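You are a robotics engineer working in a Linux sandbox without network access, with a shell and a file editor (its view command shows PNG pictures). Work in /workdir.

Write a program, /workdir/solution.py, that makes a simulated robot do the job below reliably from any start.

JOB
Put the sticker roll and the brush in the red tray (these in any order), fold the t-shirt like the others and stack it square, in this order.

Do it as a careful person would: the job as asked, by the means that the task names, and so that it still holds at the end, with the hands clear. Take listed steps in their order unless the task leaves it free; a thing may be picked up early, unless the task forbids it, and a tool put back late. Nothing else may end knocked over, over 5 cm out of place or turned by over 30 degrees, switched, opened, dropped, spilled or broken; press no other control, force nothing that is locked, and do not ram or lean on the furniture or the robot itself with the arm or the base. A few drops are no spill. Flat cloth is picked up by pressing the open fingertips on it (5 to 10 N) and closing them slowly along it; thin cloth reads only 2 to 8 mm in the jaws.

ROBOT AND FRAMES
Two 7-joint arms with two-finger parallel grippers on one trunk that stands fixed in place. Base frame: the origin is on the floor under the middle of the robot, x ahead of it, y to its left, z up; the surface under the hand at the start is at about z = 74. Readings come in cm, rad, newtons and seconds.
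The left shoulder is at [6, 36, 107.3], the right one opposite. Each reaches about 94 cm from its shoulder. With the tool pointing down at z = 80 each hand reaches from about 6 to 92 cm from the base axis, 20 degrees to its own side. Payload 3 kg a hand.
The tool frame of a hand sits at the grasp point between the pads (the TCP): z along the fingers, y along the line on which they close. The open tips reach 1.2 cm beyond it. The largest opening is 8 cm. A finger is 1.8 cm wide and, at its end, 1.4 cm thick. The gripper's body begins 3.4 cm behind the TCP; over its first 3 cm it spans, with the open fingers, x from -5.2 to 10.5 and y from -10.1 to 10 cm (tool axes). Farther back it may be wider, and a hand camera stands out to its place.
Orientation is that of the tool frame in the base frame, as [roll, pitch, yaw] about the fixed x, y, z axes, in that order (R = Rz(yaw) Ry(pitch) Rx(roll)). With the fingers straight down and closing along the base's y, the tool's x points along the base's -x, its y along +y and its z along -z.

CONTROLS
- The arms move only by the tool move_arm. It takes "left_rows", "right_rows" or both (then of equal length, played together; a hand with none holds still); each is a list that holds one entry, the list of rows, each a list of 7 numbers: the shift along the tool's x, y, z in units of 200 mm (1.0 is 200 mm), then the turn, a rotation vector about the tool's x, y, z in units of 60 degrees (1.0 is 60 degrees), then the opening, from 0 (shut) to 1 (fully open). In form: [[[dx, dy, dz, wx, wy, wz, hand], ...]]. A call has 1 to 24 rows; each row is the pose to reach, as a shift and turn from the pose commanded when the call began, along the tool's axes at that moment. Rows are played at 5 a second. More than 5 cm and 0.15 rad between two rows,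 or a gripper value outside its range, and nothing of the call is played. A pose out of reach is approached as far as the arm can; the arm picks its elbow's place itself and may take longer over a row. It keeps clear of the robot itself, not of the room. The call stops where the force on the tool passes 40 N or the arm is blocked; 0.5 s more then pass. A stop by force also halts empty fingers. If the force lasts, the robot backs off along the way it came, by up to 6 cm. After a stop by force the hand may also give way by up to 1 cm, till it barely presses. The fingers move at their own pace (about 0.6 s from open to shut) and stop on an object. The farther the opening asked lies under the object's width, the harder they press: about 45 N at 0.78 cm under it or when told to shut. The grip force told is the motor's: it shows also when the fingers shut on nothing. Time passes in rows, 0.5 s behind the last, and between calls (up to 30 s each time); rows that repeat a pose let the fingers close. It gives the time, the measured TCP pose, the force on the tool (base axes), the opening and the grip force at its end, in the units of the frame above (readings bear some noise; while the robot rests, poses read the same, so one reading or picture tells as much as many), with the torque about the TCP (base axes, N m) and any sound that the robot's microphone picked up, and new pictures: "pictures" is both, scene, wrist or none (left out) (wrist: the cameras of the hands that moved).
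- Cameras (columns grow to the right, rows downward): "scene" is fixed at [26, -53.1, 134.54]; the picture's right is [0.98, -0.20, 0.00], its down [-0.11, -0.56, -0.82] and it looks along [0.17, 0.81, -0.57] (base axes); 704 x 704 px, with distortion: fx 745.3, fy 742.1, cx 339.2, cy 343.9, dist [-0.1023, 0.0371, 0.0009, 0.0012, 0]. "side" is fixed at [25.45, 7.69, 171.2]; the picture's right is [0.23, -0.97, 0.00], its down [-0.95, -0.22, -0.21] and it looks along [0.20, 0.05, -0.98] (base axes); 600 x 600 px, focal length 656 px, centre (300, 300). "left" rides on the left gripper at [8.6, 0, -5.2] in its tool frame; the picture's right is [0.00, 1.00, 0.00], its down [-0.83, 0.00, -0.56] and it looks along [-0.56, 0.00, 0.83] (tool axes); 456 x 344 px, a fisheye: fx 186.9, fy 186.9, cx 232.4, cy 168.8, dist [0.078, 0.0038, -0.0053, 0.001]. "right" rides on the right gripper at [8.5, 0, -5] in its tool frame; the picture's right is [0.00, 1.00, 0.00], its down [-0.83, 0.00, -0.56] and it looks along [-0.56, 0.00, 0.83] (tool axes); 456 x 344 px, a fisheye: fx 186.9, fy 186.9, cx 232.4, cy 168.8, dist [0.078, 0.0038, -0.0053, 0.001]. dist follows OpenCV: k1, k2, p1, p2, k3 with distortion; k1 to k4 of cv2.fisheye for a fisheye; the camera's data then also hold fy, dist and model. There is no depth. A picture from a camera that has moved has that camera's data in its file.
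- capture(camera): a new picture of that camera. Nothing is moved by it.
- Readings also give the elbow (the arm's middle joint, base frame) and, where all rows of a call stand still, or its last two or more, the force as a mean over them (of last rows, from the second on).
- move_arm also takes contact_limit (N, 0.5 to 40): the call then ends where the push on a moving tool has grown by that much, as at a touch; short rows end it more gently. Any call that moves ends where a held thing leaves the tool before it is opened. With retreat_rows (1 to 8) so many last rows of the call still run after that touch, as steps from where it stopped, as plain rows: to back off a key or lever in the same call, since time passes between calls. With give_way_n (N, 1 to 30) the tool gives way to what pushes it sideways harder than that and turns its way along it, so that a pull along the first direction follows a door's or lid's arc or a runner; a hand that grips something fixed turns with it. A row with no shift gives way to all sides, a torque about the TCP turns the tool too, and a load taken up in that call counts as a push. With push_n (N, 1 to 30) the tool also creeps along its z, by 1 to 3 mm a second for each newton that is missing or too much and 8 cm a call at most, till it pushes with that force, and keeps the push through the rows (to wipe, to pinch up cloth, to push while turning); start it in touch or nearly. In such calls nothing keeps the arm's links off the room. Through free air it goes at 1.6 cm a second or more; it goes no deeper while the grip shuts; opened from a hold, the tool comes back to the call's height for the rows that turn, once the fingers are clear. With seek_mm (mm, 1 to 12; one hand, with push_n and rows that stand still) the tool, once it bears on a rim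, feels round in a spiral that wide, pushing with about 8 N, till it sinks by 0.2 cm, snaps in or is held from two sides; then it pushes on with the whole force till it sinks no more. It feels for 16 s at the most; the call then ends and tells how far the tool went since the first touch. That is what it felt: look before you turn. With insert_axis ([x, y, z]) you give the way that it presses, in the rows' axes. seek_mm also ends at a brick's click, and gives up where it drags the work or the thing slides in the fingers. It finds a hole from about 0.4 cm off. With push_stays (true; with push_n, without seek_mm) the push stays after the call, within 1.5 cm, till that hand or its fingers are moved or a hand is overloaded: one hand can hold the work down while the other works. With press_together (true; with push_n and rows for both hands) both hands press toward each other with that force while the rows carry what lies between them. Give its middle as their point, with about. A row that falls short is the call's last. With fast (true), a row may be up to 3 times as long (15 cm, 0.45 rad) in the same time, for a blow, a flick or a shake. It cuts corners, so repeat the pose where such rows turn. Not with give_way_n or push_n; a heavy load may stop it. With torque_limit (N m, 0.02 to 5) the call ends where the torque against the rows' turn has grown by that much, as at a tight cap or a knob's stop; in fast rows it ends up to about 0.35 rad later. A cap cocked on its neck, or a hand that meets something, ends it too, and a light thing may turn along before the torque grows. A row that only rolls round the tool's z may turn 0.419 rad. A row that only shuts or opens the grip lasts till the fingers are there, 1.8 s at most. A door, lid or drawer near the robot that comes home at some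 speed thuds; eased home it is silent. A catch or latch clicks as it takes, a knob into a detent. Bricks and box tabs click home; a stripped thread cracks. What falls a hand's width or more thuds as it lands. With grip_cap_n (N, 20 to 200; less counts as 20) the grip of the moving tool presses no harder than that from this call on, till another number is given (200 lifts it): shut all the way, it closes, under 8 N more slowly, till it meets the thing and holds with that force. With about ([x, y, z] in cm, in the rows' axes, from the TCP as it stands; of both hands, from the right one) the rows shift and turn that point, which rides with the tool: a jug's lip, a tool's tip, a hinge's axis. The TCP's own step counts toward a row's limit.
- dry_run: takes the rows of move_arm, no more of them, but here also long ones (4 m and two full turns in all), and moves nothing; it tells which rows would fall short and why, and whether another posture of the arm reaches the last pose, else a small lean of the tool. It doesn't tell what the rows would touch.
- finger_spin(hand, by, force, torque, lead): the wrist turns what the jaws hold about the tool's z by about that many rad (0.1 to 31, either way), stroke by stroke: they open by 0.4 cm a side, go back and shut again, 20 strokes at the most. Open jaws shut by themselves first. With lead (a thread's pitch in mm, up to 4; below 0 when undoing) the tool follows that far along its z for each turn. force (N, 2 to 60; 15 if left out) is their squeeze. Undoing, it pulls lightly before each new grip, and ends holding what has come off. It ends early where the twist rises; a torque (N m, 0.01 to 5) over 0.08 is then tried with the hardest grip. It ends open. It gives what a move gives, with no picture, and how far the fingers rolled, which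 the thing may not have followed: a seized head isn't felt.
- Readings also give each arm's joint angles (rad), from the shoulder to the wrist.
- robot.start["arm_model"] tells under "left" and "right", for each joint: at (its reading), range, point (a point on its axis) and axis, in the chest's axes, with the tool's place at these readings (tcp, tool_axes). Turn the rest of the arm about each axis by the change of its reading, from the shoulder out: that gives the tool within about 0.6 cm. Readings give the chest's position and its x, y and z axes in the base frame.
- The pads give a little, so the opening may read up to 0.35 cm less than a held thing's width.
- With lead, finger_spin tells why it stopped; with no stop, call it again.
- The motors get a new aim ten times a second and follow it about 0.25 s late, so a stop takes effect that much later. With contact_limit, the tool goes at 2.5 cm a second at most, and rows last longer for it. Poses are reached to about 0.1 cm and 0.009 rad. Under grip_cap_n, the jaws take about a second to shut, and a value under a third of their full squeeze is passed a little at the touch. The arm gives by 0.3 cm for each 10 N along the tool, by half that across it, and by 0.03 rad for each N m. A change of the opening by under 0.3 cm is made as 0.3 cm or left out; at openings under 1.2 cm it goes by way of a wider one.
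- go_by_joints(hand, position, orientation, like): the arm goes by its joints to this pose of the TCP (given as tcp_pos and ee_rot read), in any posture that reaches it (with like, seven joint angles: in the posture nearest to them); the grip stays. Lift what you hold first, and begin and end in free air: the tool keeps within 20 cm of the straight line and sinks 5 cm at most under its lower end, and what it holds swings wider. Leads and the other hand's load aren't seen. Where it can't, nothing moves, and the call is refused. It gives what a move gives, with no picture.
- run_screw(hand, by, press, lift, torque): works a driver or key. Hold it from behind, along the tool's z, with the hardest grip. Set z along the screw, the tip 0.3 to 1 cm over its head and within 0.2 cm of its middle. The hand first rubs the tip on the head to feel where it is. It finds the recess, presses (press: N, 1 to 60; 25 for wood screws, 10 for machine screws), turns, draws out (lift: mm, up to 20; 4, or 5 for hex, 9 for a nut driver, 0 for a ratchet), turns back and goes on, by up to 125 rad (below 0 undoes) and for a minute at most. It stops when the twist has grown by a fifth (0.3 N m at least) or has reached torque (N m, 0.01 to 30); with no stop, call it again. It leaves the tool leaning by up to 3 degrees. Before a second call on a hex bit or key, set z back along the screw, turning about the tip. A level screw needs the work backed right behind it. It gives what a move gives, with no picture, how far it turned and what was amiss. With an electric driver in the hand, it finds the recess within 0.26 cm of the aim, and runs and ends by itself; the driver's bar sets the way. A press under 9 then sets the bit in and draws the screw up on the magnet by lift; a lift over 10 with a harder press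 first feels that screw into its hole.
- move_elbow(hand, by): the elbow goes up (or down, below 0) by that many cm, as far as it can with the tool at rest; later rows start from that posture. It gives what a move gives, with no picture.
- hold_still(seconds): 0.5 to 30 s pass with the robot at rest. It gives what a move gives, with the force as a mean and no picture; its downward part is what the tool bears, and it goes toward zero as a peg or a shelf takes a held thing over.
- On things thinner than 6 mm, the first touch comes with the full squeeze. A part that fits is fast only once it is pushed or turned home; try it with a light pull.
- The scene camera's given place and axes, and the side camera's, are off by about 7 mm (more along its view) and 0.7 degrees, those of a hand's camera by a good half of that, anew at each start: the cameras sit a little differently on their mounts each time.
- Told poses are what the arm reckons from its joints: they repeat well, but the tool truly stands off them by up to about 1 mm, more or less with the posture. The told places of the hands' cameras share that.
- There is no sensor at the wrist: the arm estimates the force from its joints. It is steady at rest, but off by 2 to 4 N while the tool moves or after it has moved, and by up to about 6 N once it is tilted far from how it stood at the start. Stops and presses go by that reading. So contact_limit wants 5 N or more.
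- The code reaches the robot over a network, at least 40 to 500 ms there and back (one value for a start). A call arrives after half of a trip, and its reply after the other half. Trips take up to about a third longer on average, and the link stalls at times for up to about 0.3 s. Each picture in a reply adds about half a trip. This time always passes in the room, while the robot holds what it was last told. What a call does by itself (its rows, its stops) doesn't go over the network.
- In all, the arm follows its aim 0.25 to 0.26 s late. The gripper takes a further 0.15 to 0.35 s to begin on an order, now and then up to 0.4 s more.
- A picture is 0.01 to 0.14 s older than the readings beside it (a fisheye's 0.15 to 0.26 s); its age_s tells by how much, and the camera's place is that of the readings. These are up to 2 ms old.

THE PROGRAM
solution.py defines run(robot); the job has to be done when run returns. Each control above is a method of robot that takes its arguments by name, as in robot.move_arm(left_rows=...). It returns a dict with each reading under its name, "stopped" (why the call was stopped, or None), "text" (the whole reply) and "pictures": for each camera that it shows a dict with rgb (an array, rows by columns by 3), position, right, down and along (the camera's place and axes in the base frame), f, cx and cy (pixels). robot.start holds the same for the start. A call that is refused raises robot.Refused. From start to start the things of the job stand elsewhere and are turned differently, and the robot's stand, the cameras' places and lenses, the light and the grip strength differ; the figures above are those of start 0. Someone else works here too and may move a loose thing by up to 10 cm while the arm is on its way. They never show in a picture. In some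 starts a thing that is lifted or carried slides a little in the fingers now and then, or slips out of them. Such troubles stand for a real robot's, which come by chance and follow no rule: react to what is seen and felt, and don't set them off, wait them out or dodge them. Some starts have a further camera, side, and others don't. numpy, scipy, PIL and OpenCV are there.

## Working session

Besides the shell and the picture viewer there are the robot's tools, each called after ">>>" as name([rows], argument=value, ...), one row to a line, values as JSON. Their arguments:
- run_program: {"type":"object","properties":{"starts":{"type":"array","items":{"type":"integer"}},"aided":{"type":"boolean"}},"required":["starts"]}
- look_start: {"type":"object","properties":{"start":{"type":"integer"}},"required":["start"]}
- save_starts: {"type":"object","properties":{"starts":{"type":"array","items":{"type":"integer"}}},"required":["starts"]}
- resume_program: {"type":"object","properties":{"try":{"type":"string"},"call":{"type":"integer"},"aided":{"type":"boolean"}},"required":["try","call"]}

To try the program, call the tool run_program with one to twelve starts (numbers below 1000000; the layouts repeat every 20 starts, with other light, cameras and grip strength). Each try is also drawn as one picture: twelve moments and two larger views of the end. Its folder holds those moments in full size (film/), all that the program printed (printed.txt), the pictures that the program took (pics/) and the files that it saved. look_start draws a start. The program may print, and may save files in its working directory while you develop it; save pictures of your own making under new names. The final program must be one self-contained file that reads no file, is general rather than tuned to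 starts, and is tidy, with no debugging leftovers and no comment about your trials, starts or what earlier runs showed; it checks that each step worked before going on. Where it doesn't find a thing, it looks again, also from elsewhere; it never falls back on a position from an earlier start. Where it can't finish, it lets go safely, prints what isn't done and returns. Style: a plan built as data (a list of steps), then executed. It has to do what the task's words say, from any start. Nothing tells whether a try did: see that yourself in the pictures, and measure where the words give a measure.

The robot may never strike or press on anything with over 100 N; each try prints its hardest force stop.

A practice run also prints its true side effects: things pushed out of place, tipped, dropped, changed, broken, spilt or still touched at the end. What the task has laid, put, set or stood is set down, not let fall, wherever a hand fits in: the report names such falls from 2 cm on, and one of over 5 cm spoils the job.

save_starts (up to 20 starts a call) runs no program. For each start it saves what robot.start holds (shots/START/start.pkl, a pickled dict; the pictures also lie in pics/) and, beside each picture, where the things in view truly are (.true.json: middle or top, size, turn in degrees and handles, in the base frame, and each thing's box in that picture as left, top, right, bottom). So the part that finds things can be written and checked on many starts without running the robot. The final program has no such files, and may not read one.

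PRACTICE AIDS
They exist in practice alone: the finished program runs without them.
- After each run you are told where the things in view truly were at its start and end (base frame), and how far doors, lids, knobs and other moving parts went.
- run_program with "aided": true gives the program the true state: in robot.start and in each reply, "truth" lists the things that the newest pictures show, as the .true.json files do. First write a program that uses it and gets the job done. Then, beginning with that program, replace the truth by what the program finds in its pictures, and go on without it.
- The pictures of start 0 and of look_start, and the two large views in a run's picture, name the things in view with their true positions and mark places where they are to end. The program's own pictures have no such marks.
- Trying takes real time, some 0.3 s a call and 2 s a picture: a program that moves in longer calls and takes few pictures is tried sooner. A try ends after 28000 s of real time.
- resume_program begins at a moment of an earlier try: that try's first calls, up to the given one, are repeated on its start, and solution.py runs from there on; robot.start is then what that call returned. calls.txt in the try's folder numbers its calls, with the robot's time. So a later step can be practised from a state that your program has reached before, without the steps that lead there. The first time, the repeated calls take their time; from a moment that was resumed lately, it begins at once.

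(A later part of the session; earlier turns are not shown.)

```bash
cd /workdir; ls; wc -l src/*; cat src/a_geometry.py src/b_vision.py
```

```text
build.sh
dev
pics
runs
shots
solution.py
src
start0
v
   99 src/a_geometry.py
  171 src/b_vision.py
   72 src/c_cloth_vision.py
  153 src/d_motion.py
  215 src/e_tray.py
  319 src/f_cloth.py
   58 src/g_plan.py
 1087 total
"""Put the sticker roll and the brush in the red tray, then fold the t-shirt and stack it.

Lengths are in cm and angles in degrees, in the robot's base frame. Everything is
found with the hand cameras. The job is the list PLAN at the end of this file.
"""
from collections import namedtuple

import cv2
import numpy as np
from scipy.optimize import least_squares
from scipy.spatial import cKDTree
from scipy.spatial.transform import Rotation

HANDS = ("left", "right")
SHOULDER = {"left": np.array([6.0, 36.0]), "right": np.array([6.0, -36.0])}
WRIST = {"left": -60.0, "right": 60.0}     # the middle of each wrist's range of yaw
NEAR, FAR = 31.5, 75.5                     # reach from a shoulder with the fingers straight down
CAMERA = np.array([8.5, 0.0, -5.1])        # a hand camera's place in the tool frame
LEFT, RIGHT = 1, -1
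UP = np.array([0.0, 0.0, 1.0])
TABLE = 74.0          # height of the table top
CLOTH = TABLE + 0.3   # height of the edge of flat cloth
PILE = TABLE + 4.0    # height of the top of the pile
CLEAR = TABLE + 16.0  # fingertips at this height clear the things on the table
TIP = 1.2             # the fingertips reach this far beyond the TCP
OPEN = 8.0            # largest opening of a gripper
PIXELS = 6.0          # pixels per cm in a top view


class Failed(Exception):
    """A step could not be done."""


# ---------------------------------------------------------------- geometry

def unit(angle):
    return np.stack([np.cos(np.radians(angle)), np.sin(np.radians(angle))], -1)


def heading(way):
    return float(np.degrees(np.arctan2(way[1], way[0])))


def nearest(angle, to, period=360.0):
    """The angle that is equal to `angle` modulo `period` and lies nearest to `to`."""
    return to + (angle - to + period / 2) % period - period / 2


def distance(a, b):
    return float(np.linalg.norm(np.asarray(a)[:2] - np.asarray(b)[:2]))


def level(way):
    return np.array([way[0], way[1], 0.0])


def turn(axis, angle):
    return Rotation.from_rotvec(np.radians(angle) * np.asarray(axis, float)).as_matrix()


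def area(outline):
    return cv2.contourArea(outline.astype("f4"))


def middle(outline):
    m = cv2.moments(outline.astype("f4"))
    return np.array([m["m10"], m["m01"]]) / m["m00"]


def grid(us, vs):
    return np.stack(np.meshgrid(us, vs), -1).reshape(-1, 2)


class Frame:
    """Level axes: u runs along `angle`, v to the left of it. `size` is that of the thing it sits in."""

    def __init__(self, origin, angle, size=(0.0, 0.0)):
        self.origin, self.angle, self.size = np.array(origin, float), float(angle), np.array(size, float)
        self.axes = np.array([unit(angle), unit(angle + 90)])

    def local(self, points):
        return (np.asarray(points, float)[..., :2] - self.origin) @ self.axes.T

    def world(self, points):
        return self.origin + np.asarray(points, float) @ self.axes

    def outside(self, points):
        """How far points lie outside the thing's rectangle; below zero inside it."""
        over = abs(self.local(points)) - self.size / 2
        return np.linalg.norm(np.maximum(over, 0), axis=-1) + np.minimum(over.max(-1), 0)


def rectangle(points, along=None):
    """The smallest rectangle round the points, with u along its long side or nearest to `along`."""
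    centre, (a, b), angle = cv2.minAreaRect(points.astype("f4"))
    angle = nearest(angle + 90 * (b > a), 0, 180) if along is None else nearest(angle, along, 90)
    return Frame(centre, angle, np.ptp(Frame(centre, angle).local(points), axis=0))


# ---------------------------------------------------------------- seeing

def camera_axes(picture):
    return np.array([picture["right"], picture["down"], picture["along"]], float)


def remounted(picture, error):
    """The picture, its camera shifted by error[:3] and turned by error[3:] in the camera's own axes."""
    axes = camera_axes(picture)
    right, down, along = Rotation.from_rotvec(error[3:], degrees=True).as_matrix().T @ axes
    return dict(picture, position=picture["position"] + error[:3] @ axes, right=right, down=down, along=along)


def fisheye(picture, points):
    """Pixel columns and rows of points, and their angles off the optical axis in rad."""
    x, y, z = np.moveaxis((points - picture["position"]) @ camera_axes(picture).T, -1, 0)
    radius = np.hypot(x, y) + 1e-9
    off = np.arctan2(radius, z)
    gain = off * np.polyval([*picture["dist"][3::-1], 1.0], off ** 2) / radius
    return picture["cx"] + picture["f"] * x * gain, picture["cy"] + picture["fy"] * y * gain, off


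def square(size):
    return np.ones((size, size), "u1")


def opened(mask, size=3):
    return cv2.morphologyEx(mask.astype("u1"), cv2.MORPH_OPEN, square(size)) > 0


def grown(mask, size):
    return cv2.dilate(mask.astype("u1"), square(size)) > 0


class TopView:
    """A hand camera's picture, drawn to scale from above for things at height z.

    Its colours are relative to those of the table, which is (1, 1, 1).
    """

    def __init__(self, picture, z, reach=50.0):
        self.eye = np.asarray(picture["position"], float)
        self.corner = self.eye[:2] - reach
        steps = np.arange(0, 2 * reach, 1 / PIXELS)
        self.xy = self.corner + np.stack(np.meshgrid(steps, steps), -1)
        col, row, off = fisheye(picture, np.dstack([self.xy, np.full(self.xy.shape[:2], z)]))
        height, width = picture["rgb"].shape[:2]
        self.seen = (off < 1.1) & (col > 1) & (col < width - 2) & (row > 1) & (row < 0.85 * height)
        self.clear = self.seen & (row < 0.6 * height)    # the fingers never show here
        smooth = cv2.GaussianBlur(picture["rgb"].astype("f4"), (0, 0), 0.6)
        rgb = cv2.remap(smooth, col.astype("f4"), row.astype("f4"), cv2.INTER_LINEAR)
        pale = self.clear & (np.ptp(rgb, axis=2) < 0.3 * rgb.max(2)) & (off < 0.9)
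        pale &= rgb.max(2) > 0.6 * np.percentile(rgb.max(2)[pale], 80)
        self.r, self.g, self.b = np.moveaxis(rgb / np.median(rgb[pale], axis=0) + 1e-3, -1, 0).copy()

    def table(self):
        high, low = np.maximum.reduce([self.r, self.g, self.b]), np.minimum.reduce([self.r, self.g, self.b])
        return self.seen & (low > 0.3) & (high < 1.22 * low)

    def teal(self):
        cold = np.minimum(self.g, self.b)
        core = opened(self.seen & (cold - self.r > 0.14 * (cold + self.r) + 0.01))
        darker = self.r < 0.4 * cv2.erode(self.r, square(11)) + 0.6 * cv2.dilate(self.r, square(11))
        return core | (darker & grown(core, 5) & self.seen)

    def red(self):
        return opened(self.seen & (self.r > 1.7 * self.g) & (self.g < 1.3 * self.b + 0.03) & (self.r > 0.15))

    def brown(self):
        r, g, b = (cv2.blur(colour, (3, 3)) for colour in (self.r, self.g, self.b))
        return opened(self.seen & (r > 1.08 * g) & (g > 1.05 * b) & (r > 1.2 * b) & (r < 1.52 * g) & (r > 0.25), 5)

    def yellow(self):
        return self.seen & (self.g > 2.0 * self.b) & (self.r > self.g) & (self.r < 1.7 * self.g) & (self.g > 0.2)

    def dark(self):
        return opened(self.seen & (np.maximum.reduce([self.r, self.g, self.b]) < 0.35) & ~self.teal())

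    def sample(self, image, points):
        col, row = np.moveaxis(np.round((points - self.corner) * PIXELS).astype(int), -1, 0)
        return image[np.clip(row, 0, len(image) - 1), np.clip(col, 0, len(image) - 1)]

    def outlines(self, mask, least):
        """Outlines of the patches in the mask that cover at least so many square cm, largest first."""
        found = cv2.findContours(opened(mask).astype("u1"), cv2.RETR_EXTERNAL, cv2.CHAIN_APPROX_NONE)[0]
        found = [self.corner + contour[:, 0] / PIXELS for contour in found]
        return sorted((outline for outline in found if area(outline) > least), key=area, reverse=True)

    def inside(self, outline, margin=0.0):
        mask = np.zeros(self.seen.shape, "u1")
        cv2.fillPoly(mask, [np.round((outline - self.corner) * PIXELS).astype("i4")], 1)
        return cv2.erode(mask, square(1 + 2 * round(margin * PIXELS))) > 0


def mount_error(pictures):
    """How a camera sits off its told place: what makes its pictures of the flat shirt agree."""
    edges = []
    for picture in pictures:
        view = TopView(picture, CLOTH)
        for outline in view.outlines(view.teal(), 650)[:1]:
            along = np.roll(outline, -5, 0) - np.roll(outline, 5, 0)
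            normal = along[:, ::-1] * [-1, 1] / (np.linalg.norm(along, axis=1, keepdims=True) + 1e-9)
            smooth = np.mean([np.roll(outline, k, 0) for k in range(-2, 3)], axis=0)
            keep = view.sample(view.table() & view.clear, outline + 0.9 * normal)
            rays = (np.c_[smooth, np.full(len(smooth), CLOTH)] - view.eye) @ camera_axes(picture).T
            edges.append((picture, rays[keep][::2], normal[keep][::2]))

    def on_table(error):
        places = []
        for picture, rays, _ in edges:
            moved = remounted(picture, error)
            ways = rays @ camera_axes(moved)
            places.append((moved["position"] + ways * (CLOTH - moved["position"][2]) / ways[:, 2:])[:, :2])
        return places

    error = np.zeros(6)
    for within in (2.5, 1.2, 0.6):
        places, pairs = on_table(error), []
        for i in range(len(edges)):
            for j in range(i):
                gap, match = cKDTree(places[j]).query(places[i])
                good = (gap < within) & (np.sum(edges[i][2] * edges[j][2][match], axis=1) > 0.9)
                pairs.append((i, np.flatnonzero(good), j, match[good]))

        def misfit(guess):
            at = on_table(guess)
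            gaps = [np.sum((at[i][a] - at[j][b]) * edges[j][2][b], axis=1) for i, a, j, b in pairs]
            return np.concatenate([*gaps, 0.8 * guess])

        error = least_squares(misfit, error, loss="soft_l1", f_scale=0.25).x
    return error


def find_tray(picture):
    view = TopView(picture, TABLE + 3.0)
    for outline in view.outlines(view.red(), 120):
        tray = rectangle(outline)
        whole = view.sample(view.clear, tray.world(tray.local(outline) * 1.1)).all()
        if whole and tray.size[0] < 22 and tray.size[1] < 16 and area(outline) > 0.75 * tray.size.prod():
            return tray
    return None


def find_brush(picture):
    """The brush is a brown block with table, tray or cloth all round it."""
    view = TopView(picture, TABLE + 1.6)
    ground = view.table() | grown(view.red(), 5) | view.teal()
    for outline in view.outlines(view.brown() & ~grown(opened(view.yellow()), 3), 12):
        brush = rectangle(outline)
        length, width = brush.size
        around = brush.world(unit(np.arange(0, 360, 10)) * (brush.size * 0.6 + 1.0))
        if 6.5 < length < 11.5 and 1.8 < width < 5.5 and view.sample(ground, around).mean() > 0.65:
            return brush
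    return None


def find_roll(picture):
    """The roll is a white ring round a dark hole; on its side it shows its yellow stickers."""
    view = TopView(picture, TABLE + 3.0)
    pale = cv2.GaussianBlur(np.minimum.reduce([view.r, view.g, view.b]) * view.seen, (0, 0), 1.0)
    shifts = np.round(1.9 * PIXELS * unit(np.arange(0, 360, 30))).astype(int)
    ring = np.min([np.roll(pale, shift, (0, 1)) for shift in shifts], axis=0)
    hole = cv2.dilate(pale, cv2.getStructuringElement(cv2.MORPH_ELLIPSE, (7, 7)))
    score = np.where(ring > 0.6, (ring - hole) / (ring + 1e-3), 0)
    if score.max() > 0.3:
        near = np.linalg.norm(view.xy - view.xy.reshape(-1, 2)[score.argmax()], axis=2) < 1.9
        darkness = np.maximum(0.8 * np.percentile(pale[near], 80) - pale[near], 0).clip(0, 0.25)
        return Frame(np.average(view.xy[near], axis=0, weights=darkness), 0, (5.2, 5.2))
    return None
```

```bash
cd /workdir; cat src/c_cloth_vision.py src/d_motion.py
```

```text
def find_obstacles(pictures):
    """Points at the feet of tall dark things: large dark patches that no picture shows as table."""
    views = [TopView(picture, TABLE) for picture in pictures]
    points = [np.zeros((0, 2))]
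    for view in views:
        points += [outline[::3] for outline in view.outlines(view.dark() & view.clear, 60)]
    points = np.vstack(points)
    for view in views:
        points = points[~view.sample(~grown(~view.table(), 9), points)]
    return points


def find_cloth(picture, near, z=CLOTH):
    """The outline of the piece of cloth that lies at this place."""
    view = TopView(picture, z)
    outlines = [outline for outline in view.outlines(view.teal(), 250) if distance(middle(outline), near) < 18]
    return min(outlines, key=lambda outline: distance(middle(outline), near), default=None)


def find_pile(picture, shirt):
    """The pile of folded shirts, with u toward their collars: the print lies at the other end."""
    view = TopView(picture, PILE - 0.5)
    for outline in view.outlines(view.teal(), 300):
        pile = rectangle(outline)
        ink = view.xy[view.inside(outline, 0.7) & ~view.teal()]
        if area(outline) < 700 and pile.size[0] < 30 and len(ink) > 100 and distance(pile.origin, shirt) > 15:
            return rectangle(outline, heading(pile.origin - ink.mean(0)))
    return None


def body_frame(outline):
    """A shirt's frame: the origin in the middle of the hem, which faces the robot, and u toward the collar."""
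    hull = cv2.approxPolyDP(cv2.convexHull(outline.astype("f4")), 0.5, True)[:, 0].astype(float)
    sides = np.roll(hull, -1, 0) - hull
    centres, inward = hull + sides / 2, sides[:, ::-1] * [-1, 1]
    inward *= np.sign(np.sum(inward * (middle(outline) - centres), axis=1, keepdims=True))
    hem = np.argmax(inward[:, 0])
    body = Frame(centres[hem], heading(inward[hem]))
    for _ in range(2):
        u, v = body.local(outline).T
        flanks = [(u > 4) & (u < 24) & (side * v > 4) for side in (LEFT, RIGHT)]
        if min(flank.sum() for flank in flanks) < 30:
            raise Failed("the shirt has no straight sides")
        left, right = (np.polyfit(u[flank], v[flank], 1) for flank in flanks)
        (slope, offset), width = (left + right) / 2, np.polyval(left - right, 8)
        start = np.median(u[(u < 4) & (abs(v - offset) < width / 2 - 1.5)])
        angle = body.angle + np.degrees(np.arctan(slope))
        body = Frame(body.world([start, offset]), angle, (u.max() - start, width))
    return body


def find_cuff(outline, body, side):
    """The two corners of the sleeve's opening, as u and distance from the body's axis; None if it is folded in."""
    points = body.local(outline) * [1, side]
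    points = points[points[:, 1] > body.size[1] / 2 + 2.0]
    if len(points) < 40:
        return None
    return points[np.argmax(points @ unit(160))], points[np.argmax(points @ unit(80))]


def find_print(picture, outline, z):
    """The orange line on a shirt's chest, with u toward the collar, where the larger letters stand."""
    view = TopView(picture, z)
    inside = view.inside(outline, 0.7)
    line = view.xy[inside & (view.r > 1.3 * view.b) & (view.r > view.g)]
    letters = view.xy[inside & (view.r > 0.5) & (view.r < 1.15 * view.b)]
    if len(line) < 40 or len(letters) < 40:
        return None
    across = heading(cv2.fitLine(line.astype("f4"), cv2.DIST_HUBER, 0, 0.01, 0.01)[:2, 0])
    return Frame(line.mean(0), nearest(across + 90, heading(letters.mean(0) - line.mean(0)), 180))


# ---------------------------------------------------------------- moving

Pose = namedtuple("Pose", "position rotation opening", defaults=(None, None, None))   # None: as before


def tool(yaw, pitch=0.0):
    """Fingers down, closing across the direction `yaw`; the camera stands out against that direction."""
    return turn(UP, yaw) @ turn([0, 1, 0], pitch) @ np.diag([-1.0, 1.0, -1.0])


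def yaw_of(hand, rotation):
    return nearest(heading(rotation[:, 1]) - 90, WRIST[hand])


def tips_at(hand, xy, z, rotation, opening=None):
    """The pose that puts the fingertips there, leaning where the place is very far or very near."""
    way = np.asarray(xy) - SHOULDER[hand]
    reach = np.linalg.norm(way)
    lean = np.clip(3.0 * (reach - FAR), 0, 25) - np.clip(2.4 * (NEAR - reach), 0, 20)
    axis = np.cross(level(way / reach), UP)
    share = axis @ rotation[:, 1]
    if abs(share) > 0.5:    # leaning about the closing line keeps both fingertips level
        axis, lean = rotation[:, 1], np.clip(lean / share, -30, 30)
    rotation = turn(axis, lean) @ rotation
    return Pose(np.array([*xy, z]) - TIP * rotation[:, 2], rotation, opening)


def eye_at(hand, xy, z, yaw=0.0):
    """The pose in which the hand's camera looks down from there, or from as near to it as the arm allows."""
    way = np.asarray(xy, float) - SHOULDER[hand]
    reach = np.linalg.norm(way)
    rotation = tool(yaw, 28)
    place = SHOULDER[hand] + way / reach * np.clip(reach, 35, 68)
    return Pose(np.array([*place, z]) - rotation @ CAMERA, rotation, OPEN)


def split(hand, pose):
    """A pose as seven numbers that can be blended without taking the wrist past its stop."""
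    yaw = yaw_of(hand, pose.rotation)
    lean = Rotation.from_matrix(tool(yaw).T @ pose.rotation).as_rotvec()
    return np.array([*pose.position, np.radians(yaw), *lean, pose.opening])


def joined(numbers):
    rotation = tool(np.degrees(numbers[3])) @ Rotation.from_rotvec(numbers[4:7]).as_matrix()
    return Pose(numbers[:3], rotation, numbers[7])


class Arms:
    """The robot's controls, in terms of poses in the base frame."""

    def __init__(self, robot):
        self.robot, self.reading = robot, dict(robot.start)
        self.opening = {hand: OPEN for hand in HANDS}
        self.mount = {hand: np.zeros(6) for hand in HANDS}

    def pose(self, hand):
        rotation = Rotation.from_euler("xyz", self.reading[hand + "_ee_rot"]).as_matrix()
        return Pose(np.array(self.reading[hand + "_tcp_pos"], float), rotation, self.opening[hand])

    def tips(self, hand):
        pose = self.pose(hand)
        return pose.position + TIP * pose.rotation[:, 2]

    def width(self, hand):
        return self.reading[hand + "_gripper_width"]

    def shifted(self, hand, by, opening=None):
        return Pose(self.pose(hand).position + by, None, opening)

    def picture(self, hand):
        return remounted(self.robot.capture(camera=hand)["pictures"][hand], self.mount[hand])

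    def play(self, poses, **options):
        """One call of move_arm, with a row for each pose. Returns why it was stopped, if it was."""
        for hand, way in poses.items():
            here, axes, _ = self.pose(hand)
            options[hand + "_rows"] = [[np.r_[axes.T @ (pose.position - here) / 20,
                                              Rotation.from_matrix(axes.T @ pose.rotation).as_rotvec() * 3 / np.pi,
                                              np.clip(pose.opening / OPEN, 0, 1)].tolist() for pose in way]]
        self.reading.update(self.robot.move_arm(**options))
        self.opening.update({hand: way[-1].opening for hand, way in poses.items()})
        return self.reading["stopped"]

    def rows(self, ways, step):
        """The ways of the hands, played together, in steps short enough for a row."""
        last = {hand: self.pose(hand) for hand in ways}
        rows = {hand: [] for hand in ways}
        for k in range(max(map(len, ways.values()))):
            legs = {}
            for hand, way in ways.items():
                goal = Pose(*(old if new is None else new for old, new in zip(last[hand], way[min(k, len(way) - 1)])))
                legs[hand] = split(hand, last[hand]), split(hand, goal) - split(hand, last[hand])
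                last[hand] = goal
            count = max(max(np.linalg.norm(change[:3]) / step, (abs(change[3]) + np.linalg.norm(change[4:7])) / 0.145)
                        for _, change in legs.values())
            count = max(1, int(np.ceil(count - 0.02)))
            for hand, (start, change) in legs.items():
                rows[hand] += [joined(start + change * (n + 1) / count) for n in range(count)]
        return rows

    def move(self, ways, step=4.5, touch=None):
        """Take each hand through its poses. With `touch` (N), stop at a contact and tell whether there was one."""
        ways = {hand: way if isinstance(way, list) else [way] for hand, way in ways.items()}
        options = {"contact_limit": touch} if touch else {}
        for _ in range(12):
            rows = self.rows(ways, step)
            turned = np.max([[abs(yaw_of(hand, pose.rotation) - yaw_of(hand, way[0].rotation)) for pose in way]
                             for hand, way in rows.items()], axis=0)
            count = min(24, int(np.sum(np.maximum.accumulate(turned) < 150)))
            stopped = self.play({hand: way[:count] for hand, way in rows.items()}, **options)
            if stopped and touch:
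                return True
            if stopped:
                raise Failed(f"the arm was stopped ({stopped})")
            ways = {hand: way[count:] for hand, way in rows.items()}
            if not any(ways.values()):
                return False
        raise Failed("the arm does not get there")

    def reach(self, ways, step=4.5):
        """Move, and make sure that the hands have arrived."""
        self.move(ways, step)
        for hand, way in ways.items():
            goal = way[-1] if isinstance(way, list) else way
            if np.linalg.norm(self.pose(hand).position - goal.position) > 1.0:
                raise Failed(f"the {hand} hand does not reach {goal.position.round()}")

    def travel(self, goals):
        """Go to poses by way of a height at which the hands clear everything low."""
        ways = {}
        for hand, goal in goals.items():
            tips = self.tips(hand)
            upright = tool(yaw_of(hand, self.pose(hand).rotation))
            rise = tips_at(hand, tips[:2], CLEAR, upright) if tips[2] < CLEAR - 1 else Pose()
            above = goal._replace(position=goal.position + UP * max(0, CLEAR + TIP - goal.position[2]))
            ways[hand] = [rise, above, goal]
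        self.move(ways)
        for hand in goals:
            self.raise_elbow(hand)

    def raise_elbow(self, hand):
        """Keep the elbow over the line from shoulder to wrist, clear of the walls and the other arm."""
        position, rotation, _ = self.pose(hand)
        arm = Frame(SHOULDER[hand], heading((position - 21 * rotation[:, 2])[:2] - SHOULDER[hand]))
        if abs(arm.local(self.reading[hand + "_elbow"])[1]) > 6:
            self.reading.update(self.robot.move_elbow(hand=hand, by=10))

    def look(self, hand, xy, z, yaw=0.0, **others):
        self.travel({hand: eye_at(hand, xy, z, yaw), **others})
        return self.picture(hand)
```

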